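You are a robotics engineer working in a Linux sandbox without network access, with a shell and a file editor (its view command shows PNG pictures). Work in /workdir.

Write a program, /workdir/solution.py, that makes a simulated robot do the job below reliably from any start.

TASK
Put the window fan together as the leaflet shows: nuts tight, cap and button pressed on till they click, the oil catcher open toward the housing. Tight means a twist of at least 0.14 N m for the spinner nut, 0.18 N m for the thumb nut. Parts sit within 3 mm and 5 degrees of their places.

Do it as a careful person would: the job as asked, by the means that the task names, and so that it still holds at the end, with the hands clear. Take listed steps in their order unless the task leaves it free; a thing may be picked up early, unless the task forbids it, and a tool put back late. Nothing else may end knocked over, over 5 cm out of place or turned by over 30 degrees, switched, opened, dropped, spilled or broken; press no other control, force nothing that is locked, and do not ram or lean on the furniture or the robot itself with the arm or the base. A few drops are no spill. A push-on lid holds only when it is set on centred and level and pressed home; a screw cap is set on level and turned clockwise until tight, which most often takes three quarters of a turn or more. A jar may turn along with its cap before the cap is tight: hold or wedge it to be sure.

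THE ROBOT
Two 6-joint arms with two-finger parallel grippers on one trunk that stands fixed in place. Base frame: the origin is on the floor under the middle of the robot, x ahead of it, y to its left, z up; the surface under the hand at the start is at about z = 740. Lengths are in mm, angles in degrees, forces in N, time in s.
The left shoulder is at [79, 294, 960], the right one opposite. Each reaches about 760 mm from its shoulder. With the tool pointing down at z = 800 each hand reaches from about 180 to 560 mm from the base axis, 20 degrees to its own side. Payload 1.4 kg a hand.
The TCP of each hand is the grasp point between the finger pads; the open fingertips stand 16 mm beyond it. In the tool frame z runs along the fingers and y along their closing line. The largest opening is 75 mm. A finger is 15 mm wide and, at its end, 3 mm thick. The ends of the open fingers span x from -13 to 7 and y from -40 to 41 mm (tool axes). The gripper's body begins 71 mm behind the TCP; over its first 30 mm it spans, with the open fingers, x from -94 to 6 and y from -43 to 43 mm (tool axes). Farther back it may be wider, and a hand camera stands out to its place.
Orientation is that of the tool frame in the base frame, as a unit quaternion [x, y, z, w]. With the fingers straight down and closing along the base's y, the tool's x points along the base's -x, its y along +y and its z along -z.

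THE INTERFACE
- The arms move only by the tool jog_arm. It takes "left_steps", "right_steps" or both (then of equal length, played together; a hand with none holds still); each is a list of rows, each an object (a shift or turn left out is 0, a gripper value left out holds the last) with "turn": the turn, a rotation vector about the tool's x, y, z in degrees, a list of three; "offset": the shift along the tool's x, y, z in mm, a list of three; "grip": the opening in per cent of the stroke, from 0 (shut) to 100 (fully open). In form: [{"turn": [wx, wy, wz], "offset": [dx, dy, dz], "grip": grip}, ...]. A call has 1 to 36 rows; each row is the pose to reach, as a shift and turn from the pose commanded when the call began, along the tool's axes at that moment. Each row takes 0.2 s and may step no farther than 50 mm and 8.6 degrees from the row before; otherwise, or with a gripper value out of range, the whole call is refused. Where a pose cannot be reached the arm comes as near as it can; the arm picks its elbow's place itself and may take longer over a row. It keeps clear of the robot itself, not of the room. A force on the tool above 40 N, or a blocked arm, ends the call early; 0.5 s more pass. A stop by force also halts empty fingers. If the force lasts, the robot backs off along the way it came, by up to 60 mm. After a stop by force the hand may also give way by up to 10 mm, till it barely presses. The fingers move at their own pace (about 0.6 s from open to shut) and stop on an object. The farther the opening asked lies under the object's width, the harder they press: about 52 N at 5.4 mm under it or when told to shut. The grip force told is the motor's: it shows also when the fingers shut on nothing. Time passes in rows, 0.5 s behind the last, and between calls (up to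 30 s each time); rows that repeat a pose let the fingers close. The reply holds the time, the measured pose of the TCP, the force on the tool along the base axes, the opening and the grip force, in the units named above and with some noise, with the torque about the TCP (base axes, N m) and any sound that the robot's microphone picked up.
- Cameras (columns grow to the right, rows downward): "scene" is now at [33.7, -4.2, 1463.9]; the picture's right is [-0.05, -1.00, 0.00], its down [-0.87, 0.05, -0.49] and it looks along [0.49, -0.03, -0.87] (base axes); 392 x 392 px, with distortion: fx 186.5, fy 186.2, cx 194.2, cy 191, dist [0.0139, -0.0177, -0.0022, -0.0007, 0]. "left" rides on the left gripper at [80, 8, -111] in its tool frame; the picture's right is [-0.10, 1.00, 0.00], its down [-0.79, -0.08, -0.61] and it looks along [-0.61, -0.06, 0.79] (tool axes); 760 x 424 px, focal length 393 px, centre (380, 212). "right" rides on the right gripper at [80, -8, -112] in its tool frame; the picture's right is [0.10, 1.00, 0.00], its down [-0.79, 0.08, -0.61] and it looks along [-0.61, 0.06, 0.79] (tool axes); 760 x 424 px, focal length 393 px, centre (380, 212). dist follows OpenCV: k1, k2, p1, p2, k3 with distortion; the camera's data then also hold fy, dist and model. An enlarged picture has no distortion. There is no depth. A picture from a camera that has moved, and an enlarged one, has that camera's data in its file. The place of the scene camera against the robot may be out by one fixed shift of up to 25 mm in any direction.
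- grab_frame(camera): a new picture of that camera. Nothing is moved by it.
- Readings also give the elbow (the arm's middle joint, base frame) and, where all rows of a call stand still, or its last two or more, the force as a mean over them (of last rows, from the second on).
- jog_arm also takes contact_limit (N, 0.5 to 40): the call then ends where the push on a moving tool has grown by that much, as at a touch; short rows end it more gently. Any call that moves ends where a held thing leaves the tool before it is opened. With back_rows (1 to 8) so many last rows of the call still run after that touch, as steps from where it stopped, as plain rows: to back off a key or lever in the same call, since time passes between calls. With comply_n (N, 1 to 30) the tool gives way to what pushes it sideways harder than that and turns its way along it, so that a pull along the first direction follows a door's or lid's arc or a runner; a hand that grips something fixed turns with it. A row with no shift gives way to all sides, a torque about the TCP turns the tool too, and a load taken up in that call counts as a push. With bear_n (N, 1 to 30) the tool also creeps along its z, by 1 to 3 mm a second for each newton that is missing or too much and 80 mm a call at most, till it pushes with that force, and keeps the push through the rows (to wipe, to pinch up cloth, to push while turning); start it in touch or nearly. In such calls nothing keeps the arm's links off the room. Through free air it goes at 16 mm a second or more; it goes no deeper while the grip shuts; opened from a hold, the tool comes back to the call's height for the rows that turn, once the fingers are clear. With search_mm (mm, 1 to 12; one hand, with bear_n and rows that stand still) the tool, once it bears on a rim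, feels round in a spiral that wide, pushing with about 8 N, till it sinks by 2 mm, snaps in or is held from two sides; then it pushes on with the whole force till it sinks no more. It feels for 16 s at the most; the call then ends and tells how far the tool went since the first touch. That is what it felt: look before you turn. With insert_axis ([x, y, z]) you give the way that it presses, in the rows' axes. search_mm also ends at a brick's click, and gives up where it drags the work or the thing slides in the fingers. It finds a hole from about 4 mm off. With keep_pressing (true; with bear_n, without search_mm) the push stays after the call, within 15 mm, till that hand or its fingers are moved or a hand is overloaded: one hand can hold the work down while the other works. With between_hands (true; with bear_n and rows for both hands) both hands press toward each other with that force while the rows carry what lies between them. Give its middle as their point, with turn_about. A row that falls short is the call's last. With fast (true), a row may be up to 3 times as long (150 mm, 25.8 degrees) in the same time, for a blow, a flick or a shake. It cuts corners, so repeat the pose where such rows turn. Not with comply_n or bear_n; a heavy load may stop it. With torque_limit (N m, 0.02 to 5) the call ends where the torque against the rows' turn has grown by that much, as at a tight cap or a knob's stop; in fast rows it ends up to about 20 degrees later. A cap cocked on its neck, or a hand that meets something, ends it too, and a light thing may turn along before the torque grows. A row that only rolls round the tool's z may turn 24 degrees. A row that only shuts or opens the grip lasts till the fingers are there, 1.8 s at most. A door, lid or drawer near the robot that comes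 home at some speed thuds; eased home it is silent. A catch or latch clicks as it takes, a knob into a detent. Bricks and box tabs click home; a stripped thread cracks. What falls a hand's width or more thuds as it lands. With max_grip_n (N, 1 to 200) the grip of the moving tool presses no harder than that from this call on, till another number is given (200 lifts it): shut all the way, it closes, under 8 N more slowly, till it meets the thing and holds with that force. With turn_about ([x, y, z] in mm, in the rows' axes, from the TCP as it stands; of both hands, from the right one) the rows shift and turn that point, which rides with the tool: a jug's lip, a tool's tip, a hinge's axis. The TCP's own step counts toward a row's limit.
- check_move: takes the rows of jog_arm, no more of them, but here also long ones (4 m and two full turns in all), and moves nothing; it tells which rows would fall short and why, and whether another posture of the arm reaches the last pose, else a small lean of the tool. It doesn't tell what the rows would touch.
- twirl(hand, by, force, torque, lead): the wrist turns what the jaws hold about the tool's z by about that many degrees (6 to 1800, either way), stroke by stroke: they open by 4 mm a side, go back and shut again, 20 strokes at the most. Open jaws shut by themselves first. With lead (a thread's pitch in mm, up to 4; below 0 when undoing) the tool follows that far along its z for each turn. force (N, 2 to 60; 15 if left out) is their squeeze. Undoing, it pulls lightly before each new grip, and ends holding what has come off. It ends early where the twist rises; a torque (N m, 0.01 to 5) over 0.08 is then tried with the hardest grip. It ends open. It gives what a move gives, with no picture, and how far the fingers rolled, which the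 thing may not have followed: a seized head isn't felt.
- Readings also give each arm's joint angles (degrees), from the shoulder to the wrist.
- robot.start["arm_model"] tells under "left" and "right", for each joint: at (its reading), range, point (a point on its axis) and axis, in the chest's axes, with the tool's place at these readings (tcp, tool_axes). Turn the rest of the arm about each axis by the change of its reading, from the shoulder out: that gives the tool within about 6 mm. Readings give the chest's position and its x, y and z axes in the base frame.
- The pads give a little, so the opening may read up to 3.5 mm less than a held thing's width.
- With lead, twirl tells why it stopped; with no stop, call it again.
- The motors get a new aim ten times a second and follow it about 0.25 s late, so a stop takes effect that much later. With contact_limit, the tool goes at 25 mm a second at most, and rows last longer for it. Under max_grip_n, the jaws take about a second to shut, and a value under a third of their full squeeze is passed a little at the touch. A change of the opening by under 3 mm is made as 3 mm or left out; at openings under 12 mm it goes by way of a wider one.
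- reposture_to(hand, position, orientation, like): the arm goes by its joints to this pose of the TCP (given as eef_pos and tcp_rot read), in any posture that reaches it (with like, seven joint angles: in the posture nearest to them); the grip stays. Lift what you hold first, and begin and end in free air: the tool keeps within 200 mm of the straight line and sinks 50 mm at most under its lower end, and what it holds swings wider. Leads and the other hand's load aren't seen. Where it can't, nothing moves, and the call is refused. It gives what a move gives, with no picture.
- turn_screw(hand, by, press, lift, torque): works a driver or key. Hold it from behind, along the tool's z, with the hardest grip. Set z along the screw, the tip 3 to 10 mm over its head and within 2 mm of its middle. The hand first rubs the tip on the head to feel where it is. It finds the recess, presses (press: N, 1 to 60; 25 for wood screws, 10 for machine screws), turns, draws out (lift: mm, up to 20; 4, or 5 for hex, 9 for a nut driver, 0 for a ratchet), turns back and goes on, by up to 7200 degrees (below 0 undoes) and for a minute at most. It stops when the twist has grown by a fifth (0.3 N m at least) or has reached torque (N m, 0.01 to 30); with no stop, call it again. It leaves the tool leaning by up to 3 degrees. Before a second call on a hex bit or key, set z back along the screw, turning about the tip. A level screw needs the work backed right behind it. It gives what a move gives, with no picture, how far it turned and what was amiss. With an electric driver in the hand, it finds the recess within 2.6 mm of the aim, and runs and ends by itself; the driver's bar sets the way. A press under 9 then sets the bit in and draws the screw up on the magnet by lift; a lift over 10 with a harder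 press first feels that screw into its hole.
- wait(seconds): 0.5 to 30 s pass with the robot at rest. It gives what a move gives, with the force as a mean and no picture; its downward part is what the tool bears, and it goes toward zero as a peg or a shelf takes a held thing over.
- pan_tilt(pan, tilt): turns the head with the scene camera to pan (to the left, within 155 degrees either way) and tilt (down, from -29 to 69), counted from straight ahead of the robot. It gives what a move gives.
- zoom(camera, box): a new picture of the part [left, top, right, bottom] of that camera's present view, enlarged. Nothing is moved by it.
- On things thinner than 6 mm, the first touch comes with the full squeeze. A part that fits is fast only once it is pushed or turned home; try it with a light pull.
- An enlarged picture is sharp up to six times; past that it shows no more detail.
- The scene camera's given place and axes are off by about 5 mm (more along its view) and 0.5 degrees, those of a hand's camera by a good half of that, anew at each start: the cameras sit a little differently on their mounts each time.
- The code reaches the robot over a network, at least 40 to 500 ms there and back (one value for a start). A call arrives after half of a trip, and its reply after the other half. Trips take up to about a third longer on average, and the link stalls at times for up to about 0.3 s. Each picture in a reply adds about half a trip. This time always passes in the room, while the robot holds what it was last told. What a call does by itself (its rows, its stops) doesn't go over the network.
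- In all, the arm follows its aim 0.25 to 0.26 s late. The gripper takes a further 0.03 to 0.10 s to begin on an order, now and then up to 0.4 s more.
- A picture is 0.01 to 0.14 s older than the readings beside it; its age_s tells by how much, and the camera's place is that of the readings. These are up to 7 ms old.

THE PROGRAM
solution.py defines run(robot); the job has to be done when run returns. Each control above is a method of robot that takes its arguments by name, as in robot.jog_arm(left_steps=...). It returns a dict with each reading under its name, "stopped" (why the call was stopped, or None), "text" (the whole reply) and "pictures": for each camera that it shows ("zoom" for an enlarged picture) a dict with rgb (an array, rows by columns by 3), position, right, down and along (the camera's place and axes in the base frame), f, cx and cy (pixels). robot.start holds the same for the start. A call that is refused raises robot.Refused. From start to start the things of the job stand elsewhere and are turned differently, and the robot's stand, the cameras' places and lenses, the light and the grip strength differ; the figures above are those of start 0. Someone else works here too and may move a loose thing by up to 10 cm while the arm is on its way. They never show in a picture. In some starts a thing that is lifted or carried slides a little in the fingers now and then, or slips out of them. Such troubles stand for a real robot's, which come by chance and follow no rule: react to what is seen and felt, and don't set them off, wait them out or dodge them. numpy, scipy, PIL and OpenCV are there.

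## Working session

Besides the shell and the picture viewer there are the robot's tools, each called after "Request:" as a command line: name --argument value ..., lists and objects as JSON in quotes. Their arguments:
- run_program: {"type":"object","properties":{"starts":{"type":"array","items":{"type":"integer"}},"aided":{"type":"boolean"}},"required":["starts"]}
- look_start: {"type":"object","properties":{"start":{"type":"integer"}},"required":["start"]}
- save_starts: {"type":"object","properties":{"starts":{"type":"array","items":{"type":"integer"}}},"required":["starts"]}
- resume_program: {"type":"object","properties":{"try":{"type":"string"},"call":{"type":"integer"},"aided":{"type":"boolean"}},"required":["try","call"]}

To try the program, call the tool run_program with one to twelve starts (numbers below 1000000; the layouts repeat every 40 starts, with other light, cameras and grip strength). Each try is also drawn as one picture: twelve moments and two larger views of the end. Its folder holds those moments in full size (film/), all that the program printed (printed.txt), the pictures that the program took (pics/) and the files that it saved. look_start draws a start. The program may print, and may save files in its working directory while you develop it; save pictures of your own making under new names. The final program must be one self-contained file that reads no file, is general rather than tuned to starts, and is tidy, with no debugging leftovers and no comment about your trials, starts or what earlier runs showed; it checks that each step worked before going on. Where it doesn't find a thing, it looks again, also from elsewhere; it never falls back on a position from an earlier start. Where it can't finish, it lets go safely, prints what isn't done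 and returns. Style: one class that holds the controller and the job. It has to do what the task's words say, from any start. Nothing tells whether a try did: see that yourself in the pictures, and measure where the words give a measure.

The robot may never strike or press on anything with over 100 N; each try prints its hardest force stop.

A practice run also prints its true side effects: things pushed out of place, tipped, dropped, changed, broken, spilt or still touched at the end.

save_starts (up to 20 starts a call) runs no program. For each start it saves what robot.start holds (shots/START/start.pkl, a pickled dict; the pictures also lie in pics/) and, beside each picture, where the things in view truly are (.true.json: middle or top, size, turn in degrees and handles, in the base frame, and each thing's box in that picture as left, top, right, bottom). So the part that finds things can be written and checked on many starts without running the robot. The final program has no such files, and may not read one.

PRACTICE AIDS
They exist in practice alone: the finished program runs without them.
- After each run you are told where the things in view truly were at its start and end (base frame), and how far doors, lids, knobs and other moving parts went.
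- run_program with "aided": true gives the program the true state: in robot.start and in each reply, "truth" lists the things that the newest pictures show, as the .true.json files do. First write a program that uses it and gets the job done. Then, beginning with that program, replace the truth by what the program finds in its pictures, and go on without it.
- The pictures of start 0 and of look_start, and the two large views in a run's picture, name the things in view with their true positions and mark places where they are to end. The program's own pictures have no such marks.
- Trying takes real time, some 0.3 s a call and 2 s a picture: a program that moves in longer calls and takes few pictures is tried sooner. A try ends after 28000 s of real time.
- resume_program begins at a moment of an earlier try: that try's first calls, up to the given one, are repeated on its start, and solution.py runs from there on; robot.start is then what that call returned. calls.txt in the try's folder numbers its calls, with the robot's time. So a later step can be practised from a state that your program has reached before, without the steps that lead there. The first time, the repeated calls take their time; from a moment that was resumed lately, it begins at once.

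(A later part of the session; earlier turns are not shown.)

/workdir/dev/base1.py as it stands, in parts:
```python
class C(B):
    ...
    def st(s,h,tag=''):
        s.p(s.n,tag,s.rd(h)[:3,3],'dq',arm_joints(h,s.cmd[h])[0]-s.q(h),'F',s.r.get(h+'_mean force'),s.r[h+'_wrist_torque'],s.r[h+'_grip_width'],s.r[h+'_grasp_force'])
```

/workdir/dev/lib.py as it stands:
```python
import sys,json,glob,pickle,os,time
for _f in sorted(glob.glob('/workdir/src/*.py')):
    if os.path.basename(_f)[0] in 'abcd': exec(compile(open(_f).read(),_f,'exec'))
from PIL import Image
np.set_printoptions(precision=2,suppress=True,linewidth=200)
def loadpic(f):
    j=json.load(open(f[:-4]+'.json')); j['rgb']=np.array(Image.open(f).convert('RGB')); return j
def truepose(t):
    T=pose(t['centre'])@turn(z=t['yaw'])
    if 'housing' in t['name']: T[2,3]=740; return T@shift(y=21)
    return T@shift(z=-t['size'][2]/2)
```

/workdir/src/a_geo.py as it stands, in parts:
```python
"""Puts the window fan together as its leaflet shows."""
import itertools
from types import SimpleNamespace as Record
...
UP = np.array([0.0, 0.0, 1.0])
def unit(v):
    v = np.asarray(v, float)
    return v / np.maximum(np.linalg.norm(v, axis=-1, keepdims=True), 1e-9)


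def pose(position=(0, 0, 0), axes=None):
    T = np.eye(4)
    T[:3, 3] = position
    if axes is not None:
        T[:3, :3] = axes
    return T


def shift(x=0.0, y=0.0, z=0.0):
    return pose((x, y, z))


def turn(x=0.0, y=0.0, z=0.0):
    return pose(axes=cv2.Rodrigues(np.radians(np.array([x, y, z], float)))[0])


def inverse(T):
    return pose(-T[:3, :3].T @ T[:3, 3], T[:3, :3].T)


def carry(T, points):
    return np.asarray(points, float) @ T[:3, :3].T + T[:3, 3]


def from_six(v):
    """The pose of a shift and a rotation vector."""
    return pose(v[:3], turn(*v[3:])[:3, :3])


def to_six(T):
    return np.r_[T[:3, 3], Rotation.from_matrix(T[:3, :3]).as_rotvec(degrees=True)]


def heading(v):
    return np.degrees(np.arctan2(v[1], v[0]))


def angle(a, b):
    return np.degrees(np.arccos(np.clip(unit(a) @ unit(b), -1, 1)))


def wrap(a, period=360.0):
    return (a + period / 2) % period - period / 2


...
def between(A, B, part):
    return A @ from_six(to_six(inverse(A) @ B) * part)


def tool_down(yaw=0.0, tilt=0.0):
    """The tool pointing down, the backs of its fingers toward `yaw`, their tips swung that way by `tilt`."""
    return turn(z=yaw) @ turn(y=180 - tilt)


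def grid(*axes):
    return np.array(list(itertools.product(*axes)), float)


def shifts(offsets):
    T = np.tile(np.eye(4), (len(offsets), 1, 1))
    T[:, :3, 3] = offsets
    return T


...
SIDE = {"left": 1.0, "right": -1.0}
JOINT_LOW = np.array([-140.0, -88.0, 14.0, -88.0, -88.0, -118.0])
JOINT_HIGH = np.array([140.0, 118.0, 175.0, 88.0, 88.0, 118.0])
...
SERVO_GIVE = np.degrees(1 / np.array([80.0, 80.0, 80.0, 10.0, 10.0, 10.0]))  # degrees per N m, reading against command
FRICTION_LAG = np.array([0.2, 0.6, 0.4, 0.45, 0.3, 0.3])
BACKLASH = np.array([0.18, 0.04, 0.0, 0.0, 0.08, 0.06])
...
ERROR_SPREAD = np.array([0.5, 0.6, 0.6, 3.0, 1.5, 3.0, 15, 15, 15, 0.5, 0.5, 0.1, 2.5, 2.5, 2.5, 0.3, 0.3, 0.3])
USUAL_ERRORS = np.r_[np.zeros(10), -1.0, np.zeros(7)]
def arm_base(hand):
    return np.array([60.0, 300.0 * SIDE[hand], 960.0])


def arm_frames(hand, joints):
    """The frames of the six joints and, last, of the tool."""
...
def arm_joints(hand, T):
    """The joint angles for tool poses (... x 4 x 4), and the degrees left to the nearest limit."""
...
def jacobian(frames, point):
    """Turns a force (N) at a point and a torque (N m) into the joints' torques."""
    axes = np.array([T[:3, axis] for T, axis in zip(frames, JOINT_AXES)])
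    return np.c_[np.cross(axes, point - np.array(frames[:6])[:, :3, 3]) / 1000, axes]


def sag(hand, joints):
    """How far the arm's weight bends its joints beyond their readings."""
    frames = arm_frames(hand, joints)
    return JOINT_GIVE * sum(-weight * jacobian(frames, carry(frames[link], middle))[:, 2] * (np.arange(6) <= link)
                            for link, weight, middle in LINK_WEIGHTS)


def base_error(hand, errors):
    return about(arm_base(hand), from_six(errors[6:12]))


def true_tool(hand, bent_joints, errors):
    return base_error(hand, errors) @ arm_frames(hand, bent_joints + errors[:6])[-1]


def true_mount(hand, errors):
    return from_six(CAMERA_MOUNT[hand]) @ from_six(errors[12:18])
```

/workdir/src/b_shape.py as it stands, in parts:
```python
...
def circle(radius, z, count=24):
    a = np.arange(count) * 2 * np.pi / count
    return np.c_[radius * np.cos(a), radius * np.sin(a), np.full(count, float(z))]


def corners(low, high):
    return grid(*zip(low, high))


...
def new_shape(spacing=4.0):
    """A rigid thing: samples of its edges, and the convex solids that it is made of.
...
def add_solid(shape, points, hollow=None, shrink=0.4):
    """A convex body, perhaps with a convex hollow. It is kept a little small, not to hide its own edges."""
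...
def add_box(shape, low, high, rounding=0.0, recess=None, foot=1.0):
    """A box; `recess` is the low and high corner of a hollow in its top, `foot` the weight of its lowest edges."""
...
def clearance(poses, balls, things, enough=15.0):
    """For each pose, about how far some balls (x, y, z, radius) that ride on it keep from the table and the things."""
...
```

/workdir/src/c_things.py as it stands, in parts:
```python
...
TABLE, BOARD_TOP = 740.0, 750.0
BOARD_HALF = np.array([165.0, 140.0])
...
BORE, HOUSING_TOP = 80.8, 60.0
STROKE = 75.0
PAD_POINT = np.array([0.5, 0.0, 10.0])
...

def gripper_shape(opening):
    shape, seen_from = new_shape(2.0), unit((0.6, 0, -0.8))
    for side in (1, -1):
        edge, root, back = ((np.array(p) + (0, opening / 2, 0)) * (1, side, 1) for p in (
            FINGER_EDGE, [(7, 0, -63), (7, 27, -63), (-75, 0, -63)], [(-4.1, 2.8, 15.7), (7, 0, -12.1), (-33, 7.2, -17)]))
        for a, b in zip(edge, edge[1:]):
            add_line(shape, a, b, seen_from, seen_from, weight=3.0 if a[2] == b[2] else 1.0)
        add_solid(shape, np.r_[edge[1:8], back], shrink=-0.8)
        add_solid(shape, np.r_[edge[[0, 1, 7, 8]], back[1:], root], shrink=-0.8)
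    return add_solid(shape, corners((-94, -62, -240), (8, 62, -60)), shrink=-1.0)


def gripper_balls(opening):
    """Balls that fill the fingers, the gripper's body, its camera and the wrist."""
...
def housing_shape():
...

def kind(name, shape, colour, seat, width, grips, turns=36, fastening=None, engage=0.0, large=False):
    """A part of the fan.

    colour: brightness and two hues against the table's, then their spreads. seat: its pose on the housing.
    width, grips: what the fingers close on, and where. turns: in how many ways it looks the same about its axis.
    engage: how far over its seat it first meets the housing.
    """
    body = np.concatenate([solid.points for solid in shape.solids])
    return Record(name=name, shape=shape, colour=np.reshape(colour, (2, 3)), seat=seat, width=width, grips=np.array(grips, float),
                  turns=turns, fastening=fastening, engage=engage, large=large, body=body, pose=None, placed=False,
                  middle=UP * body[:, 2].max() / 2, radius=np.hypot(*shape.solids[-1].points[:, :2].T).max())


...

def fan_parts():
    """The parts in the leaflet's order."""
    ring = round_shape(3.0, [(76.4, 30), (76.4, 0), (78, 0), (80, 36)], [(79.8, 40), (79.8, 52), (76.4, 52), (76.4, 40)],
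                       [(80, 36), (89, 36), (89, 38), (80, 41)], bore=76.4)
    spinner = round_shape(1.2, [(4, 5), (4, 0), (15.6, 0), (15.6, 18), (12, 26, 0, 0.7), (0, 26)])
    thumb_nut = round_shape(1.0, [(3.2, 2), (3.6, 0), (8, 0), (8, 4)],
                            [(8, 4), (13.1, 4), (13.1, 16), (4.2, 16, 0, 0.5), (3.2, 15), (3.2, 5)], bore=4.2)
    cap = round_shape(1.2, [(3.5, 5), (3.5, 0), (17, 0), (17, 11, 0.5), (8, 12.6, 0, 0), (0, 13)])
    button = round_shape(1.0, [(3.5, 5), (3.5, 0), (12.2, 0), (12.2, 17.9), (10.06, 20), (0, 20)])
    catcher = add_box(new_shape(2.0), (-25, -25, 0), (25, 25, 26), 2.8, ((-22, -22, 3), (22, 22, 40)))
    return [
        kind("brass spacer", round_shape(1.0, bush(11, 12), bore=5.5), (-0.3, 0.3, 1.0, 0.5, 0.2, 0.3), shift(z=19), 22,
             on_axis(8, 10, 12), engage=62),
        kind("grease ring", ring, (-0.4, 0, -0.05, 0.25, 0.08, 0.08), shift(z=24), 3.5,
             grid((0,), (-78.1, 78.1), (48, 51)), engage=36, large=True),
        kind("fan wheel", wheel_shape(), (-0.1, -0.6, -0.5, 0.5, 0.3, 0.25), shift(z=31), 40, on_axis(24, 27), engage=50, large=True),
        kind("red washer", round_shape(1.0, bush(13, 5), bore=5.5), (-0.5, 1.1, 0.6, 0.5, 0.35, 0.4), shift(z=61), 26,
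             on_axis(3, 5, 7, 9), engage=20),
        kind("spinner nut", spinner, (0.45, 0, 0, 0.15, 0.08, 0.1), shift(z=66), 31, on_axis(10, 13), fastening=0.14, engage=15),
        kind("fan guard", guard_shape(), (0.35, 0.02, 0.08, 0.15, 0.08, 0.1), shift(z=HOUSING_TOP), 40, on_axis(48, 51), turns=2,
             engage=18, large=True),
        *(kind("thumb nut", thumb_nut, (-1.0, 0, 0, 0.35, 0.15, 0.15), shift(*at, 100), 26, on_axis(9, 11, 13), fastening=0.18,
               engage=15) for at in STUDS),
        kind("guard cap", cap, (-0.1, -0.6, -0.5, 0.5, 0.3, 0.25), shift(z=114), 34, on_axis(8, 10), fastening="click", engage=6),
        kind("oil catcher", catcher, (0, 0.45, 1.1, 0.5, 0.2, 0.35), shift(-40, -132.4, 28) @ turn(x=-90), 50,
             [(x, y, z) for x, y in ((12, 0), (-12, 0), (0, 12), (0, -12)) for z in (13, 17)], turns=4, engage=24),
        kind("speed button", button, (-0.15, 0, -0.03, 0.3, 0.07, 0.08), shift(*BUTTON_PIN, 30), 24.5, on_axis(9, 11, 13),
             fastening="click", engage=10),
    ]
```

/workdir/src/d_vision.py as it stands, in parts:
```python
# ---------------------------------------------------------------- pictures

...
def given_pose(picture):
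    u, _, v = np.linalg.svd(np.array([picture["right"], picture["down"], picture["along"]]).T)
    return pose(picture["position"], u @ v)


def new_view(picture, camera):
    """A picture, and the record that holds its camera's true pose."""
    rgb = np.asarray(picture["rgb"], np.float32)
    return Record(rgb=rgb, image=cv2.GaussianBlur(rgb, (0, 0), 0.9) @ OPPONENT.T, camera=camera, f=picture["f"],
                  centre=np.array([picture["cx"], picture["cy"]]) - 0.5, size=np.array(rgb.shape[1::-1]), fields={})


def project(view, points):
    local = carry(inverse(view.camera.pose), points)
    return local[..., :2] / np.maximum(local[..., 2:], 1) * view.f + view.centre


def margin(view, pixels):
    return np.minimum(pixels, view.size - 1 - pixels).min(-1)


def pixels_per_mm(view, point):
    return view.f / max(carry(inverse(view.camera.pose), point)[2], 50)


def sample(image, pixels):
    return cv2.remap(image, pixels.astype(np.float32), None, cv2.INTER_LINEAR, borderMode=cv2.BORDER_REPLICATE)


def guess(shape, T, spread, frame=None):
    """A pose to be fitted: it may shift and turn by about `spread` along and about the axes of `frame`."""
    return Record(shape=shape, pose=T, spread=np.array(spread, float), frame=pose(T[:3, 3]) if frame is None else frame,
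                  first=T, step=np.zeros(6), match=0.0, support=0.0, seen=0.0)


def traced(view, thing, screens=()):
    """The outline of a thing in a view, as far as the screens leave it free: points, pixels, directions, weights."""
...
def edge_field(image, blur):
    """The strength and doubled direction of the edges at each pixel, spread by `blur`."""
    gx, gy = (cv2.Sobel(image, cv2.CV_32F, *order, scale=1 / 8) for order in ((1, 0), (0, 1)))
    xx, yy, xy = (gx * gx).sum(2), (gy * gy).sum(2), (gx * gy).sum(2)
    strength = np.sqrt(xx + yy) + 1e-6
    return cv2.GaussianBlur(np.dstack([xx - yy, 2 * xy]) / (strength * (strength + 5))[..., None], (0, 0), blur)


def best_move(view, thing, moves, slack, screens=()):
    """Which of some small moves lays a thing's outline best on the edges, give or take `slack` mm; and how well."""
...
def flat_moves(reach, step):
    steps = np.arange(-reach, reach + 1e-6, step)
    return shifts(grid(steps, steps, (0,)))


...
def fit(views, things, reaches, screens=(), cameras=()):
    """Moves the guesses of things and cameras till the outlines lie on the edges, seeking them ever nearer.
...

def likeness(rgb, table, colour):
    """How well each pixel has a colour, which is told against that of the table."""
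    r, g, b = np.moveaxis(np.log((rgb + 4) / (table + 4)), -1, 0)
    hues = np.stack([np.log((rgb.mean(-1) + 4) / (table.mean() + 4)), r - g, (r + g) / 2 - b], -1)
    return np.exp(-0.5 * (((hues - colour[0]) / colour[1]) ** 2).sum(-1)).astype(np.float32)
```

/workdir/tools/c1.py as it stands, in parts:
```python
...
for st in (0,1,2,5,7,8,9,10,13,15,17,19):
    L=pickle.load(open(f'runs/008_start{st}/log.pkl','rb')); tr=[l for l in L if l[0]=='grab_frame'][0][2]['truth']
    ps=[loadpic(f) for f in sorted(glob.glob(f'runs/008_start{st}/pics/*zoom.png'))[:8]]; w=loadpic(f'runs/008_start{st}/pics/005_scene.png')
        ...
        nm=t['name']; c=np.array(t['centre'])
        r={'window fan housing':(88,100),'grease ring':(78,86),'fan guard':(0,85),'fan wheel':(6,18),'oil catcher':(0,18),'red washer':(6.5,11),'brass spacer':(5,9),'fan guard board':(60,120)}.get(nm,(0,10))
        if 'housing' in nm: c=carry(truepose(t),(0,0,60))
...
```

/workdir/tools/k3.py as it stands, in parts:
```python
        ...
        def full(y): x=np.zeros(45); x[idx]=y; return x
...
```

```bash
cd /workdir; python - <<'E'
s=open('src/d_vision.py').read()
s=s[:s.index('def likeness')]+'''def hues(view, pixels):
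    """Brightness, redness and yellowness at some pixels, against those of the table."""
    rgb = sample(view.rgb, pixels) + 4
    r, g, b = np.moveaxis(np.log(rgb / (view.table + 4)), -1, 0)
    return np.stack([np.log(rgb.mean(-1) / (view.table.mean() + 4)), r - g, (r + g) / 2 - b], -1)


def likeness(seen, colour):
    return np.exp(-0.5 * (((seen - colour[0]) / colour[1]) ** 2).sum(-1)).astype(np.float32)


def at_height(eye, points, z):
    return eye + (points - eye) * (z - eye[2]) / (points[..., 2:] - eye[2])


# ---------------------------------------------------------------- the table seen from above

CHART_STEP, CHART_CORNER, CHART_SIZE = 1.5, np.array([155.0, -740.0, 755.0]), (520, 960)
TILES = ((330, -440), (330, -150), (330, 150), (330, 440), (660, -420), (660, 0), (660, 420))
TABLE_COLOUR = np.array([(0, 0, 0), (0.2, 0.05, 0.05)])
BOARD_COLOUR = np.array([(-0.05, 0.2, 0.45), (0.25, 0.08, 0.15)])


def table_chart(tiles):
    """Joins views of the scene camera to a map of hues and edges."""
    points = CHART_CORNER + CHART_STEP * np.dstack([*np.indices(CHART_SIZE), np.zeros(CHART_SIZE)])
    chart = Record(points=points, hues=np.full(points.shape, 9.0), edges=np.zeros(CHART_SIZE + (2,), np.float32),
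                   eye=tiles[0].camera.pose[:3, 3])
    best = np.full(CHART_SIZE, 2.0)
    for tile in tiles:
        pixels = project(tile, points)
        own = margin(tile, pixels) > best
        best[own] = margin(tile, pixels[own])
        chart.hues[own] = hues(tile, pixels)[own]
        chart.edges[own] = edge_field(sample(tile.image, pixels), 0.5)[own]
    return chart


def chart_cells(chart, points):
    return np.rint((at_height(chart.eye, points, CHART_CORNER[2]) - CHART_CORNER)[..., :2] / CHART_STEP).astype(np.int32)


def covered(chart, things):
    mask = np.zeros(CHART_SIZE, np.uint8)
    for thing in things:
        for solid in thing.shape.solids:
            cv2.fillConvexPoly(mask, cv2.convexHull(chart_cells(chart, carry(thing.pose, solid.points))[:, ::-1].copy()), 1)
    return cv2.dilate(mask, np.ones((3, 3))) > 0


def likely_spots(chart, part, taken, count):
    """Where the chart shows something round of a part's colour and size, the likeliest first."""
    size = int(1.5 * part.radius / CHART_STEP)
    rows, columns = np.mgrid[-size:size + 1, -size:size + 1] * CHART_STEP
    radius, bearing = np.hypot(rows, columns), 2 * np.arctan2(rows, columns)
    face, rim = (np.float32((radius >= low) & (radius <= high)) for low, high in (
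        part.band or (0, part.radius), part.band or (0.7 * part.radius, 1.4 * part.radius)))
    colour = cv2.filter2D(likeness(chart.hues, part.colour) * np.float32(1 - 0.8 * taken), -1, face / face.sum())
    roundness = sum(cv2.filter2D(chart.edges[..., k], -1, rim * wave(bearing) / rim.sum()) for k, wave in enumerate((np.cos, np.sin)))
    score = colour * roundness.clip(0)
    top = score.max()
    for _ in range(count):
        spot = chart.points[np.unravel_index(score.argmax(), CHART_SIZE)]
        if score.max() > 0.15 * top:
            yield spot
        score[np.linalg.norm(chart.points - spot, axis=2) < 1.6 * part.radius] = 0


def rest_turns(part):
    """The ways in which a part may lie, each with the degrees by which it may lean off that."""
    about_axis = {1: range(0, 360, 6), 2: range(0, 180, 4), 4: range(0, 90, 15)}.get(part.turns, (0,))
    ways = [(turn(z=a), 0.01 if part.turns == 1 else 4.0 if part.band else 0.7) for a in about_axis]
    if part.band:
        return ways + [(turn(z=a) @ turn(y=7) @ turn(z=-a), 3.0) for a in range(0, 360, 60) if part.turns > 4]
    ways += [(turn(z=a) @ turn(y=180), 0.7) for a in about_axis]
    if part.turns == 4:
        return ways + [(turn(z=a) @ turn(y=90), 5.0) for a in range(0, 360, 15)]
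    return ways + [(turn(z=a) @ turn(y=lean), 10.0) for a in range(0, 360, 30) for lean in (25, 45, 90)]


'''
open('src/d_vision.py','w').write(s)
s=open('src/c_things.py').read()
s=s.replace('engage=0.0, large=False):','engage=0.0, band=None):').replace('large=large,','band=band,')
s=s.replace('engage: how far over its seat it first meets the housing.','engage: how far over its seat it first meets the housing. band: of a large part, the radii by which it is known.')
s=s.replace('(-0.3, 0.3, 1.0, 0.5, 0.2, 0.3)','(-0.35, 0.24, 1.0, 0.3, 0.08, 0.22)').replace('(-0.4, 0, -0.05, 0.25, 0.08, 0.08)','(-0.35, -0.01, -0.02, 0.17, 0.05, 0.05)').replace('(-0.1, -0.6, -0.5, 0.5, 0.3, 0.25)','BLUE').replace('(-0.5, 1.1, 0.6, 0.5, 0.35, 0.4)','(-0.42, 0.86, 0.6, 0.3, 0.2, 0.2)').replace('(0.45, 0, 0, 0.15, 0.08, 0.1)','(0.38, 0, -0.01, 0.14, 0.07, 0.08)').replace('(0.35, 0.02, 0.08, 0.15, 0.08, 0.1)','(0.28, 0.02, 0.07, 0.14, 0.05, 0.06)').replace('(-1.0, 0, 0, 0.35, 0.15, 0.15)','(-1.05, 0, -0.03, 0.3, 0.08, 0.1)').replace('(0, 0.45, 1.1, 0.5, 0.2, 0.35)','(-0.2, 0.33, 1.03, 0.4, 0.1, 0.24)').replace('(-0.15, 0, -0.03, 0.3, 0.07, 0.08)','(-0.3, -0.02, -0.04, 0.18, 0.04, 0.05)')
s=s.replace('engage=36, large=True','engage=36, band=(78, 94)').replace('engage=50, large=True','engage=50, band=(18, 72)').replace('engage=18, large=True','engage=18, band=(25, 95)')
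s=s.replace('STROKE = 75.0','BLUE = (-0.17, -0.48, -0.53, 0.35, 0.15, 0.15)\nSTROKE = 75.0')
s=s.replace('def fan_parts():','''def fan_housing():
    housing = kind("housing", housing_shape(), (0.38, 0.02, 0.07, 0.1, 0.05, 0.05), np.eye(4), 0, (), turns=1, band=(83, 110))
    housing.radius = 105.0
    return housing


def fan_parts():''')
open('src/c_things.py','w').write(s)
E
cat > src/e_arm.py <<'E'
# ---------------------------------------------------------------- the controller and the job

PARKED = np.array([60.0, -12.0, 92.0, 82.0, 0.0, 0.0])
NO_LOAD = np.zeros(6)


class FanAssembly:
    """Finds the parts, calibrates the arms on the housing and puts the fan together."""

    def __init__(self, robot):
        self.robot = robot
        self.arms = [Record(hand=hand, errors=USUAL_ERRORS.copy(), sightings=[], links=np.zeros(6), lead=np.zeros(6),
                            bias=np.zeros(6), strain=np.zeros(6), held=None, grasp=None) for hand in SIDE]
        self.heard = ""
        self.read(robot.start)
        for arm in self.arms:
            arm.aim, arm.planned, arm.first = arm.reading, arm.links, arm.links
        self.housing, self.parts, self.boards = fan_housing(), fan_parts(), []
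        self.fixtures = [Record(pose=np.eye(4), shape=add_solid(new_shape(), corners((-200, -410, 800), (128, 410, 960))))]
        self.scene = self.overview = self.chart = None

    # ------------------------------------------------------------ talking to the robot

    def call(self, control, **arguments):
        reply = getattr(self.robot, control)(**arguments)
        self.read(reply)
        return reply

    def read(self, reply):
        self.heard += reply["text"].lower()
        for arm in self.arms:
            if arm.hand + "_eef_pos" in reply:
                arm.reading = pose(reply[arm.hand + "_eef_pos"], Rotation.from_quat(reply[arm.hand + "_tcp_rot"]).as_matrix())
                arm.joints = arm_joints(arm.hand, arm.reading)[0]
                arm.links = np.clip(arm.links, arm.joints - BACKLASH, arm.joints + BACKLASH)
                arm.opening = reply[arm.hand + "_grip_width"]
                arm.tool = self.tool_at(arm, arm.links)
                if arm.held:
                    arm.held.pose = arm.tool @ arm.grasp

    # ------------------------------------------------------------ moving

    @staticmethod
    def tool_at(arm, links):
        return true_tool(arm.hand, links + sag(arm.hand, links), arm.errors)

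    @staticmethod
    def reach(arm, tools):
        """The joint angles for true tool poses, sag aside, and how many degrees they keep from their limits."""
        joints, spare = arm_joints(arm.hand, inverse(base_error(arm.hand, arm.errors)) @ tools)
        joints = joints - arm.errors[:6]
        return joints, np.minimum(spare + 3, np.minimum(joints - JOINT_LOW, JOINT_HIGH - joints).min(-1))

    def links_for(self, arm, tool):
        joints = self.reach(arm, tool)[0]
        return np.clip(joints - sag(arm.hand, joints), JOINT_LOW + (1, 1, 5, 1, 1, 1), JOINT_HIGH - 1)

    def drive(self, arm, commands, opening=None, **options):
        """Commands one set of joint angles after another; tells whether all were played."""
        poses = [arm.aim]
        for joints in commands:
            last, T = poses[-1], arm_frames(arm.hand, np.clip(joints, JOINT_LOW + (0, 0, 3, 0, 0, 0), JOINT_HIGH))[-1]
            step = to_six(inverse(last) @ T)
            count = 1 + int(max(np.linalg.norm(step[:3]) / 45, np.linalg.norm(step[3:]) / 6.5))
            poses += [between(last, T, (k + 1) / count) for k in range(count)]
        for first in range(1, len(poses), 20):
            steps = [to_six(inverse(arm.aim) @ T) for T in poses[first:first + 20]]
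            rows = [{"offset": step[:3].tolist(), "turn": step[3:].tolist()} for step in steps]
            if opening is not None:
                rows[0]["grip"] = float(np.clip(100 * opening / STROKE, 0, 100))
            reply = self.call("jog_arm", **{arm.hand + "_steps": rows}, **options)
            arm.aim = arm.aim @ from_six(steps[-1])
            if reply["stopped"]:
                D("STOPPED", reply["text"])  #D
                arm.aim, arm.planned, arm.strain = arm.reading, arm.links, np.zeros(6)
                return False
        return True

    def follow(self, arm, path, load=NO_LOAD, opening=None):
        """Leads the links along a path, ahead of their friction, and ends up putting a load on what the tool touches."""
        frames = arm_frames(arm.hand, path[-1] + arm.errors[:6])
        strain = SERVO_GIVE * (jacobian(frames, carry(frames[-1], PAD_POINT)) @ load)
        commands = []
        for links, part in zip(path, np.linspace(0, 1, len(path) + 1)[1:]):
            arm.lead = np.clip(arm.lead + 5 * (links - arm.planned), -FRICTION_LAG - BACKLASH, FRICTION_LAG + BACKLASH)
            arm.planned = links
            commands.append(links + arm.lead + arm.bias + arm.strain + part * (strain - arm.strain))
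        moved = np.ptp([arm.links, *path], axis=0) > 0.8
        arm.links, arm.strain = np.where(moved, path[-1] - 30 * arm.lead, arm.links), strain
        return self.drive(arm, commands + commands[-1:], opening)

    def move(self, arm, goal, load=NO_LOAD, pace=8.0, opening=None):
        """Takes the tool along a straight line, by `pace` mm a row."""
        start = self.tool_at(arm, arm.planned)
        step = to_six(inverse(start) @ goal)
        count = 2 + int(max(np.linalg.norm(step[:3]) / pace, np.linalg.norm(step[3:]) / 5.5))
        return self.follow(arm, [self.links_for(arm, between(start, goal, (k + 1) / count)) for k in range(count)], load, opening)

    def grip(self, arm, opening, **options):
        return self.drive(arm, [arm.planned + arm.lead + arm.bias + arm.strain] * 6, opening, **options)

    def obstacles(self, *without):
        things = [self.housing, *self.boards, *self.parts, *self.fixtures]
        return [thing for thing in things if thing.pose is not None and not any(thing is other for other in without)]

    @staticmethod
    def balls(arm):
        if not arm.held:
            return gripper_balls(arm.opening)
        points = carry(arm.grasp, arm.held.body[::1 + len(arm.held.body) // 160 | 1])
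        return np.r_[gripper_balls(arm.opening), np.c_[points, np.ones(len(points))]]

    def travel(self, arm, goal, opening=None):
        """Takes the tool to a far pose, rising at either end as much as the things on the way ask for."""
        start, things, balls = self.tool_at(arm, arm.planned), self.obstacles(arm.held), self.balls(arm)
        needed = min(14.0, clearance(np.array([start, goal]), balls, things).min() - 3)
        ends, best = (arm.planned, self.links_for(arm, goal)), None
        for lifts in sorted(itertools.product((0, 30, 70, 120, 180), repeat=2), key=sum):
            a, b = (self.links_for(arm, shift(z=lift) @ T) for lift, T in zip(lifts, (start, goal)))
            path = np.concatenate([np.linspace(p, q, 2 + int(np.abs((q - p) / (2.5, 2.5, 3, 4, 4, 5)).max()))[1:]
                                   for p, q in ((ends[0], a), (a, b), (b, ends[1]))])
            bend = sag(arm.hand, (a + b) / 2)
            gap = clearance(np.array([true_tool(arm.hand, links + bend, arm.errors) for links in path]), balls, things).min()
            if best is None or gap > best[0] + 1:
                best = gap, path
            if gap >= needed:
                break
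        if gap < needed: D("TIGHT travel", best[0], needed)  #D
        done = self.follow(arm, best[1], opening=opening)
        if done:
            arm.bias = arm.bias + 0.3 * (arm.planned - arm.links) * (np.abs(ends[1] - ends[0]) > 3)
        return done

    def park(self, *arms):
        for arm in arms or self.arms:
            parked = PARKED * (SIDE[arm.hand], 1, 1, 1, 1, 1)
            if np.abs(arm.planned - parked).max() > 3:
                self.travel(arm, self.tool_at(arm, parked))

    def make_way(self, arm):
        self.park(*(other for other in self.arms if other is not arm))

E
cat > src/f_look.py <<'E'
    # ------------------------------------------------------------ looking

    def zoom(self, name, whole, point, radius):
        """An enlarged picture of what lies within `radius` of a point; `whole` tells how that camera sees."""
        half = whole.size / whole.size[1] * np.clip(radius * pixels_per_mm(whole, point), whole.size[1] / 12, whole.size[1] / 2)
        if half[1] > 0.45 * whole.size[1]:
            return self.call("grab_frame", camera=name)["pictures"][name]
        middle = np.clip(project(whole, point), half, whole.size - half)
        return self.call("zoom", camera=name, box=np.r_[middle - half, middle + half].tolist())["pictures"]["zoom"]

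    def scene_view(self, point, radius):
        view, whole = new_view(self.zoom("scene", self.overview, point, radius), self.scene), self.overview
        pixels = grid(*(range(5, size - 5, 6) for size in view.size))[None]
        gain = (sample(cv2.blur(view.rgb, (5, 5)), pixels) + 1) / (sample(whole.rgb, (pixels - view.centre) * whole.f / view.f + whole.centre) + 1)
        view.table = whole.table * np.median(gain[0], 0)
        return view

    def hand_view(self, arm, point=UP, radius=1e4):
        camera = Record(pose=arm.tool @ true_mount(arm.hand, arm.errors))
        return new_view(self.zoom(arm.hand, new_view(self.robot.start["pictures"][arm.hand], camera), point, radius), camera)

    def screens(self, *without):
        """All that may hide an edge."""
        grippers = [Record(shape=gripper_shape(round(arm.held.width if arm.held else arm.opening)), pose=arm.tool) for arm in self.arms]
        return grippers + self.obstacles(*without, *self.fixtures, *self.boards)

    def levels(self, part, point):
        """The heights of the surfaces on which a part near a point may rest."""
        heights = np.arange(TABLE + 124, TABLE - 1, -1.0)
        probes = np.r_[circle(0, 0, 1), circle(part.radius + 8, 0, 8)] + point * (1, 1, 0)
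        under = self.boards if part.band else [*self.boards, self.housing, *(p for p in self.parts if p.placed and p is not part)]
        gaps = clearance(shifts((probes[:, None] + heights[:, None] * UP).reshape(-1, 3)), np.zeros((1, 4)), under)
        found = set(heights[(gaps.reshape(len(probes), -1) < 0.9).argmax(1)])
        return sorted(found | ({BOARD_TOP + 8} if part.name == "red washer" else {BOARD_TOP} if part.band and part.turns > 1 else set()))

    def locate(self, view, part, point, reach, tries):
        """Tries the ways in which a part may lie near a point, as the scene camera saw it; gives the best guess."""
        screens, moves, guesses = self.screens(part), flat_moves(reach, reach / 6), []
        for level, (lying, lean) in itertools.product(self.levels(part, point), rest_turns(part)):
            middle = at_height(self.scene.pose[:3, 3], point, level - carry(lying, part.body - part.middle)[:, 2].min())
            thing = Record(shape=part.shape, pose=pose(middle) @ lying @ pose(-part.middle))
            move, score = best_move(view, thing, moves, reach / 8, screens)
            rise = 0.01 if part is self.housing else 3.0 if part.band else 1.5
            guesses.append((score, guess(part.shape, move @ thing.pose, (reach, reach, rise, lean, lean, 10), move @ pose(middle))))
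        upright = max((g for g in guesses if g[1].pose[2, 2] > 0.999), key=lambda g: g[0])
        guesses = [g[1] for g in sorted(guesses, key=lambda g: -g[0] - (g is upright))[:tries]]
        for option in guesses:
            fit([view], [option], np.array([5, 3, 2, 1.2, 0.8]) * (1.5 if part.band else 1), screens)
        return max(guesses, key=lambda g: g.support * (1.0 if g.pose[2, 2] > 0.99 else 0.9))

    def survey(self, wanted):
        """Seeks things all over the table with the scene camera. What isn't found is left without a pose."""
        self.park()
        self.overview = new_view(self.call("grab_frame", camera="scene")["pictures"]["scene"], self.scene)
        bare = project(self.overview, grid(range(220, 330, 10), range(-450, 450, 10), (TABLE,)))
        self.overview.table = np.median(sample(self.overview.rgb, bare[None])[0], 0)
        tiles = [self.scene_view(np.r_[xy, BOARD_TOP], 0.272 * carry(inverse(self.scene.pose), np.r_[xy, BOARD_TOP])[2]) for xy in TILES]
        self.chart = table_chart(tiles)
        for part in wanted:
            part.pose = None
        for part in sorted(wanted, key=lambda p: -p.radius):
            if not part.band and not self.boards:
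                self.find_boards(tiles)
            self.find(part, tiles)
            if part is self.housing and part.pose is None:
                raise RuntimeError("the housing isn't to be seen")
            if part is self.housing and not self.boards:
                self.calibrate_scene()
                self.chart = table_chart(tiles)

    def find(self, part, tiles):
        taken, best = covered(self.chart, self.obstacles(*self.boards, self.fixtures[0])), 0.12
        for spot in likely_spots(self.chart, part, taken, 2 if part.band else 4):
            view = max(tiles, key=lambda tile: margin(tile, project(tile, spot)))
            found = self.locate(view, part, spot, 15 if part.band else part.radius / 2, 4)
            face = carry(found.pose, part.middle + part.face)
            cells = chart_cells(self.chart, face).clip(0, np.subtract(CHART_SIZE, 1))
            colour = (likeness(hues(view, project(view, face)[None])[0], part.colour) * (1 - 0.7 * taken[tuple(cells.T)])).mean()
            D("  spot", part.name, spot[:2], "match", found.match, "colour", colour, level=2)  #D
            if colour * found.match ** 2 > best:
                best, part.pose = colour * found.match ** 2, found.pose
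        D("found", part.name, best, WHERE(part))  #D

    def find_boards(self, tiles):
        """Finds the board on either side of the housing; the leaflet stands behind them."""
        wood = np.where(covered(self.chart, self.obstacles(*self.fixtures)), 0, likeness(self.chart.hues, BOARD_COLOUR) - 0.3)
        size = tuple(int(2 * half / CHART_STEP) for half in BOARD_HALF[::-1])
        score = 2 * cv2.blur(wood, size) - 1.2 * cv2.blur(wood, (size[0] + 20, size[1] + 20))
        shape = add_box(new_shape(6.0), (*-BOARD_HALF, 0), (*BOARD_HALF, BOARD_TOP - TABLE), 1.0)
        for side in (1, -1):
            beside = np.abs(self.chart.points[..., 1] - self.housing.pose[1, 3] - 300 * side) < 130
            spot = self.chart.points[beside][score[beside].argmax()]
            board = guess(shape, pose((*spot[:2], TABLE)), (30, 30, 0.01, 0.01, 0.01, 5))
            fit(tiles, [board], (25, 15, 8, 4, 3), self.screens())
            self.boards.append(board)
            D("board", to_six(board.pose), board.match)  #D
        x, y = np.mean([board.pose[:2, 3] for board in self.boards], 0) + (BOARD_HALF[0], 0)
        self.fixtures.append(Record(pose=pose((x, y, TABLE)), shape=add_solid(new_shape(), corners((10, -225, 0), (150, 225, 330)))))

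    # ------------------------------------------------------------ calibrating

    def calibrate_scene(self):
        """Corrects the scene camera's height and lean by the housing, which stands flat on the table."""
        view = self.scene_view(carry(self.housing.pose, (0, -15, 45)), 165)
        housing = guess(self.housing.shape, self.housing.pose, (40, 40, 0.01, 0.01, 0.01, 5))
        fit([view], [housing], (8, 6, 4, 2, 2), cameras=[self.scene])
        self.housing.pose = housing.pose
        D("scene", self.scene.step, housing.match, WHERE(self.housing, True))  #D

    def watch_housing(self, reach=12.0):
        """Finds the housing anew near where it was, with the scene camera."""
        view, screens = self.scene_view(carry(self.housing.pose, (0, -15, 45)), 155 + reach), self.screens(self.housing)
        options = [Record(shape=self.housing.shape, pose=self.housing.pose @ turn(z=a)) for a in np.linspace(-1, 1, 9) * reach / 2]
        (move, _), option = max(((best_move(view, o, flat_moves(reach, 3), 2.5, screens), o) for o in options), key=lambda m: m[0][1])
        housing = guess(option.shape, move @ option.pose, (10, 10, 0.01, 0.01, 0.01, 5))
        fit([view], [housing], (8, 5, 3, 2), screens)
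        SHOW(view, [housing], "watch")  #D
        if housing.match > 0.6:
            self.set_housing(housing.pose)
        D("watch", housing.match, WHERE(self.housing))  #D
        return housing.match > 0.6

    def set_housing(self, T):
        self.housing.pose = T
        for part in self.parts:
            if part.placed:
                part.pose = T @ part.seat

    def calibrate_mount(self, arm):
        """Finds how the hand's camera sits by the outline of the open fingers."""
        view = self.hand_view(arm)
        view.camera = guess(None, view.camera.pose, ERROR_SPREAD[12:], view.camera.pose)
        fingers = guess(gripper_shape(STROKE, solid=False), arm.tool, [0.001] * 6)
        fit([view], [fingers], (9, 6, 4, 2, 1, 1), cameras=[view.camera])
        if fingers.match > 0.6:
            arm.errors[12:] = view.camera.step
        arm.mount = arm.errors[12:].copy(), np.array([0.6, 0.6, 0.6, 0.25, 0.25, 0.25] if fingers.match > 0.6 else ERROR_SPREAD[12:])
        D("mount", arm.hand, view.camera.step, fingers.match)  #D

    def viewpoints(self, arm, count):
        """Tool poses from which the hand's camera sees the housing, in postures as unlike as may be."""
        target, mount = carry(self.housing.pose, UP * HOUSING_TOP), true_mount(arm.hand, arm.errors)
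        bearing, tools = heading(target - arm_base(arm.hand)), []
        for yaw, tilt, lean, distance in grid(range(-90, 91, 30), (-20, 0, 20, 35), (-20, 0, 20), (240, 310)):
            T = tool_down(bearing + yaw, tilt) @ turn(x=lean)
            tools.append(pose(target - carry(T @ mount, distance * unit((0, -0.2, 1)))) @ T)
        tools = np.array(tools)
        joints, spare = self.reach(arm, tools)
        free = (spare > 8) & (clearance(tools, gripper_balls(STROKE), self.obstacles(), 40) > 38)
        tools, joints = tools[free], joints[free] / (1, 1, 1.5, 1, 0.7, 2)
        used = [sighting.bent / (1, 1, 1.5, 1, 0.7, 2) for sighting in arm.sightings]
        for _ in range(count):
            apart = np.linalg.norm(joints[:, None] - (used or [joints.mean(0)]), axis=2).min(1)
            choice = apart.argmax() if used else apart.argmin()
            used.append(joints[choice])
            yield tools[choice]

    def calibrate_arm(self, arm, count):
        """Looks at the housing from several postures and fits the arm's errors to where its camera truly was."""
        self.make_way(arm)
        for tool in self.viewpoints(arm, count):
            self.travel(arm, tool, STROKE)
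            view, screens = self.hand_view(arm), self.screens(self.housing)[:2]
            housing, eye = guess(self.housing.shape, self.housing.pose, [1] * 6), view.camera.pose
            span = np.linspace(-1, 1, 25) * (12 if len(arm.sightings) < 3 else 4)
            moves = np.array([eye @ turn(*angles) @ inverse(eye) for angles in grid(span, span, span[6:19:3])])
            housing = guess(housing.shape, best_move(view, housing, moves, span[-1] / 4, screens)[0] @ housing.pose, (15, 15, 15, 4, 4, 4))
            fit([view], [housing], (12, 9, 6, 4, 2, 1.5), screens)
            SHOW(view, [housing], "cal")  #D
            D("  sight", arm.hand, arm.links, "match", housing.match, housing.seen, to_six(inverse(self.housing.pose) @ housing.pose), level=2)  #D
            if housing.match > 0.65:
                frame = pose(housing.pose[:3, 3])
                arm.sightings.append(Record(bent=arm.links + sag(arm.hand, arm.links), seen=inverse(eye) @ frame,
                                            truly=self.housing.pose @ inverse(housing.pose) @ frame,
                                            weights=np.linalg.inv(np.linalg.cholesky(np.linalg.inv(housing.information) + np.diag(SIGHTING_NOISE ** 2)))))
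                self.fit_errors(arm)

    def fit_errors(self, arm):
        def misses(errors):
            mount, (fitted, spread) = true_mount(arm.hand, errors), arm.mount
            at_start = true_tool(arm.hand, arm.first, errors)[:3, 3] - arm_frames(arm.hand, arm.first)[-1][:3, 3]
            pads = inverse(mount)[:3, 3] - inverse(true_mount(arm.hand, np.r_[errors[:12], fitted]))[:3, 3]
            rows = [s.weights @ to_six(inverse(s.truly) @ true_tool(arm.hand, s.bent, errors) @ mount @ s.seen) for s in arm.sightings]
            rows = [row / (1 + row @ row / 40) ** 0.25 for row in rows]
            return np.concatenate([(errors - USUAL_ERRORS) / ERROR_SPREAD, at_start / 10, 2 * pads / spread[:3],
                                   (errors[15:] - fitted[3:]) / spread[3:], *rows])

        result = least_squares(misses, arm.errors, x_scale=ERROR_SPREAD, method="lm", max_nfev=120)
        arm.errors = result.x
        arm.tool = self.tool_at(arm, arm.links)
        D("  errors", arm.errors, "chi", np.sqrt((result.fun[27:] ** 2).mean()), level=2)  #D

E
sed -i 's/^NO_LOAD = np.zeros(6)/NO_LOAD = np.zeros(6)\nSIGHTING_NOISE = np.array([0.6, 0.6, 0.5, 0.1, 0.1, 0.12])/' src/e_arm.py
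python - <<'E'
s=open('/workdir/src/c_things.py').read()
s=s.replace('def gripper_shape(opening):','@functools.cache\ndef gripper_shape(opening, solid=True):')
s=s.replace('''    return add_solid(shape, corners((-94, -62, -240), (8, 62, -60)), shrink=-1.0)
''','''    add_solid(shape, corners((-94, -62, -240), (8, 62, -60)), shrink=-1.0)
    shape.solids = shape.solids if solid else []
    return shape
''')
s=s.replace('''    body = np.concatenate([solid.points for solid in shape.solids])
''','''    body = np.concatenate([solid.points for solid in shape.solids])
    radius = np.hypot(*shape.solids[0 if turns == 2 else -1].points[:, :2].T).max()
    face = np.concatenate([circle(r, 0) for r in (np.linspace(*band, 4) * 0.95 if band else np.linspace(0.4, 0.7, 4) * radius)])
''').replace("radius=np.hypot(*shape.solids[-1].points[:, :2].T).max())","radius=radius, face=face)")
open('/workdir/src/c_things.py','w').write(s)
s=open('/workdir/src/a_geo.py').read().replace('import itertools','import functools\nimport itertools')
open('/workdir/src/a_geo.py','w').write(s)
E
cat > dev/dbg.py <<'E'


# ---- dev only
import pickle as _pk, os as _os, time as _time, traceback as _tb
np.set_printoptions(precision=2,suppress=True,linewidth=250)
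G=Record(n=0,t=0,truth={},off=np.eye(4),f=None,log=None,level=2,show=True,dir='.')
def D(*a,level=1):
    if G.f is None: G.f=open(G.dir+'/dbg.txt','w')
    print(f'{G.n}',*[f'{x:.2f}' if isinstance(x,(float,np.floating)) else ' '.join(str(x).split()).replace('[ ','[') if isinstance(x,np.ndarray) else x for x in a],file=G.f); G.f.flush()
def SHOW(view,things,tag):
    if not G.show: return
    im=np.ascontiguousarray(view.rgb[...,::-1].astype(np.uint8))
    for t,c in zip(things,((0,0,255),(0,200,0),(255,0,255),(255,100,0))*9):
        for u in traced(view,t)[1]: cv2.circle(im,(int(u[0]*16),int(u[1]*16)),12,c,-1,cv2.LINE_AA,4)
    cv2.imwrite(f'{G.dir}/o{G.n:04d}_{tag}.jpg',im)
def WHERE(part,gauge=False):
    if part.pose is None: return 'NONE'
    H=part.name=='housing'; T=part.pose@pose((0,-21,59.5) if H else part.middle); ts=G.truth.get('window fan housing' if H else part.name)
    s=f'{T[:3,3].round(1)} tilt {angle(T[:3,2],UP):.0f} dir {heading(T[:3,2]):.0f} yaw {heading(T[:3,0]):.1f}'
    if ts:
        t=min(ts,key=lambda t:np.linalg.norm(t['centre']-T[:3,3]))
        if gauge: G.off=pose((*t['centre'][:2],0))@turn(z=wrap(t['yaw']-heading(T[:3,0]))*.5)@pose((*-T[:2,3],0))
        s+=f" | err {(carry(G.off,T[:3,3])-t['centre']).round(1)} tilt {t['tilt']} yaw {t['yaw']}"
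    return ' '.join(s.split())
def _note(r):
    G.t=r.get('t',G.t); by={}
    for t in r.get('truth') or (): by.setdefault(t['name'],[]).append(t)
    for k,v in by.items():
        if k=='thumb nut' and len(v)==1: v=v+sorted(G.truth.get(k,[]),key=lambda t:-np.linalg.norm(np.subtract(t['centre'],v[0]['centre'])))[:1]
        G.truth[k]=v
def _pack(r):
    r=dict(r); r['pictures']={k:{**v,'rgb':cv2.imencode('.png',np.asarray(v['rgb']),[cv2.IMWRITE_PNG_COMPRESSION,1])[1].tobytes()} for k,v in r.get('pictures',{}).items()}; return r
class Rec:
    def __init__(s,robot):
        s.robot=robot; s.start=robot.start; s.Refused=robot.Refused; G.log=open('log.pkl','wb'); _pk.dump(('start',{},_pack(robot.start)),G.log); _note(robot.start)
    def __getattr__(s,name):
        def f(**kw):
            G.n+=1
            try: r=getattr(s.robot,name)(**kw)
            except s.Refused as e: _pk.dump((name,kw,str(e)),G.log); D('REFUSED',name,e); raise
            _pk.dump((name,kw,_pack(r)),G.log); G.log.flush(); _note(r)
            if name not in('zoom','grab_frame','check_move'):
                x=[l for l in r['text'].split('\n') if l.split(':')[0] not in s.start and 'allow a turn' not in l and 'mean force' not in l]
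                if x: D('TEXT',x)
            return r
        return f
E
cat > dev/t1.py <<'E'
def run(robot):
    s=FanAssembly(Rec(robot) if not hasattr(robot,'replay') else robot)
    s.call("pan_tilt",pan=0,tilt=60)
    p=s.call("grab_frame",camera="scene")["pictures"]["scene"]
    s.scene=guess(None,given_pose(p),(.01,.01,15,.6,.6,.01))
    s.survey([s.housing,*s.parts])
    for arm in s.arms:
        s.calibrate_mount(arm); s.calibrate_arm(arm,6)
E
cat > tools/s1.py <<'E'
exec(open('/workdir/dev/lib.py').read())
exec(compile(''.join(open(f).read() for f in sorted(glob.glob('src/[e-z]*.py'))),'cls','exec')); exec(open('dev/dbg.py').read()); G.f=sys.stdout; G.dir='tmp'
for st in map(int,sys.argv[1:]):
    print('== start',st); t0=time.time()
    L=pickle.load(open(f'runs/008_start{st}/log.pkl','rb')); _note([l for l in L if l[0]=='grab_frame'][0][2])
    ps=iter([loadpic(f) for f in sorted(glob.glob(f'runs/008_start{st}/pics/*zoom.png'))[:8]]); w=loadpic(f'runs/008_start{st}/pics/005_scene.png')
    R=Record(start=L[3][2],grab_frame=lambda camera:dict(text='',pictures=dict(scene=w)),zoom=lambda **k:dict(text='',pictures=dict(zoom=next(ps))))
    s=FanAssembly(R); s.park=lambda:0; s.scene=guess(None,given_pose(w),(.01,.01,15,.6,.6,.01)); s.survey([s.housing,*s.parts]); print('time',time.time()-t0)
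E
export OMP_NUM_THREADS=1; python tools/s1.py 0 | cut -c1-150
```

```text
== start 0
0   spot housing [606.5 -35. ] match 0.67 colour 0.71
0   spot housing [576.5 -365. ] match 0.41 colour 0.19
0 found housing 0.32 [551.5 -35.4 799.5] tilt 0 dir 142 yaw -85.3 | err [-15.5 -0.4 0.5] tilt 0 yaw -84.0
0 scene [-0. 0. 14.97 -0.76 -0.12 0. ] 0.89 [563.4 -44.1 799.5] tilt 0 dir -144 yaw -84.8 | err [0. 0. 0.5] tilt 0 yaw -84.0
0   spot fan guard [596. -389.] match 0.86 colour 0.49
0   spot fan guard [792.5 -15.5] match 0.54 colour 0.29
0 found fan guard 0.36 [ 578. -373.3 777. ] tilt 2 dir -25 yaw 93.9 | err [-5.1 0.9 -3. ] tilt 0 yaw 95.0
0   spot grease ring [714.5 311.5] match 0.94 colour 0.56
0 found grease ring 0.49 [678.1 294.3 773.8] tilt 0 dir 12 yaw -0.0 | err [-1.5 -1.8 -2.2] tilt 0 yaw -109.0
0   spot fan wheel [447.5 199. ] match 0.64 colour 0.28
0   spot fan wheel [557. 149.5] match 0.47 colour 0.16
0 found fan wheel 0.12 NONE
0 board [564.2 228.26 740. -0. -0. -0.8 ] 0.86
0 board [557.68 -341.46 740. 0. -0. -0.73] 0.70
0   spot oil catcher [350. 346.] match 0.95 colour 0.42
0 found oil catcher 0.38 [351.8 347.6 752.5] tilt 1 dir 154 yaw 86.1 | err [-0.2 -0.7 -0.5] tilt 90 yaw -93.0
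0   spot guard cap [329. -348.5] match 0.95 colour 0.95
0   spot guard cap [437. 212.5] match 0.67 colour 0.98
0   spot guard cap [485. 178.] match 0.77 colour 0.93
0   spot guard cap [500. 217.] match 0.60 colour 0.93
0 found guard cap 0.85 [ 332.6 -352.5 745.4] tilt 0 dir -51 yaw 0.0 | err [-3.7 2.1 -0.6] tilt 0 yaw 89.0
0   spot spinner nut [354.5 -195.5] match 0.83 colour 0.83
0   spot spinner nut [836. 542.5] match 0.37 colour 0.91
0   spot spinner nut [863. 559.] match 0.48 colour 0.91
0   spot spinner nut [222.5 568. ] match 0.52 colour 0.77
0 found spinner nut 0.57 [ 352.8 -194.7 758. ] tilt 9 dir 151 yaw 150.0 | err [-6.5 3. 5. ] tilt 0 yaw 22.0
0   spot thumb nut [407. -305.] match 0.94 colour 0.68
0   spot thumb nut [377. -245.] match 0.91 colour 0.65
0   spot thumb nut [158. -494.] match 0.53 colour 0.70
0   spot thumb nut [159.5 -332. ] match 0.24 colour 0.87
0 found thumb nut 0.60 [ 404.3 -302.5 757.9] tilt 0 dir -49 yaw -0.0 | err [-4.3 1.6 -0.1] tilt 0 yaw 109.0
0   spot thumb nut [377. -245.] match 0.91 colour 0.65
0   spot thumb nut [158. -494.] match 0.53 colour 0.70
0   spot thumb nut [159.5 -332. ] match 0.24 colour 0.87
0   spot thumb nut [159.5 -408.5] match 0.27 colour 0.79
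0 found thumb nut 0.54 [ 375.8 -242.9 762. ] tilt 43 dir 179 yaw 180.0 | err [-9.2 4.9 10. ] tilt 46 yaw -101.0
0   spot red washer [672.5 124. ] match 0.93 colour 0.83
0 found red washer 0.72 [667.1 123.7 760.4] tilt 0 dir 138 yaw 0.0 | err [-4.4 -1.4 0.4] tilt 0 yaw -90.0
0   spot speed button [489.5 -207.5] match 0.87 colour 0.56
0   spot speed button [186.5 -393.5] match 0.51 colour 0.37
0   spot speed button [188. -327.5] match 0.53 colour 0.34
0   spot speed button [696.5 -162.5] match 0.74 colour 0.45
0 found speed button 0.42 [ 487.7 -206.3 754. ] tilt 1 dir -34 yaw 119.8 | err [-0.6 -0.7 -6. ] tilt 0 yaw 70.0
0   spot brass spacer [258.5 247. ] match 0.94 colour 0.73
0 found brass spacer 0.64 [260.2 249.5 745.6] tilt 0 dir 141 yaw -0.0 | err [-1.2 0.6 -0.4] tilt 0 yaw -143.0
time 10.26345181465149
```

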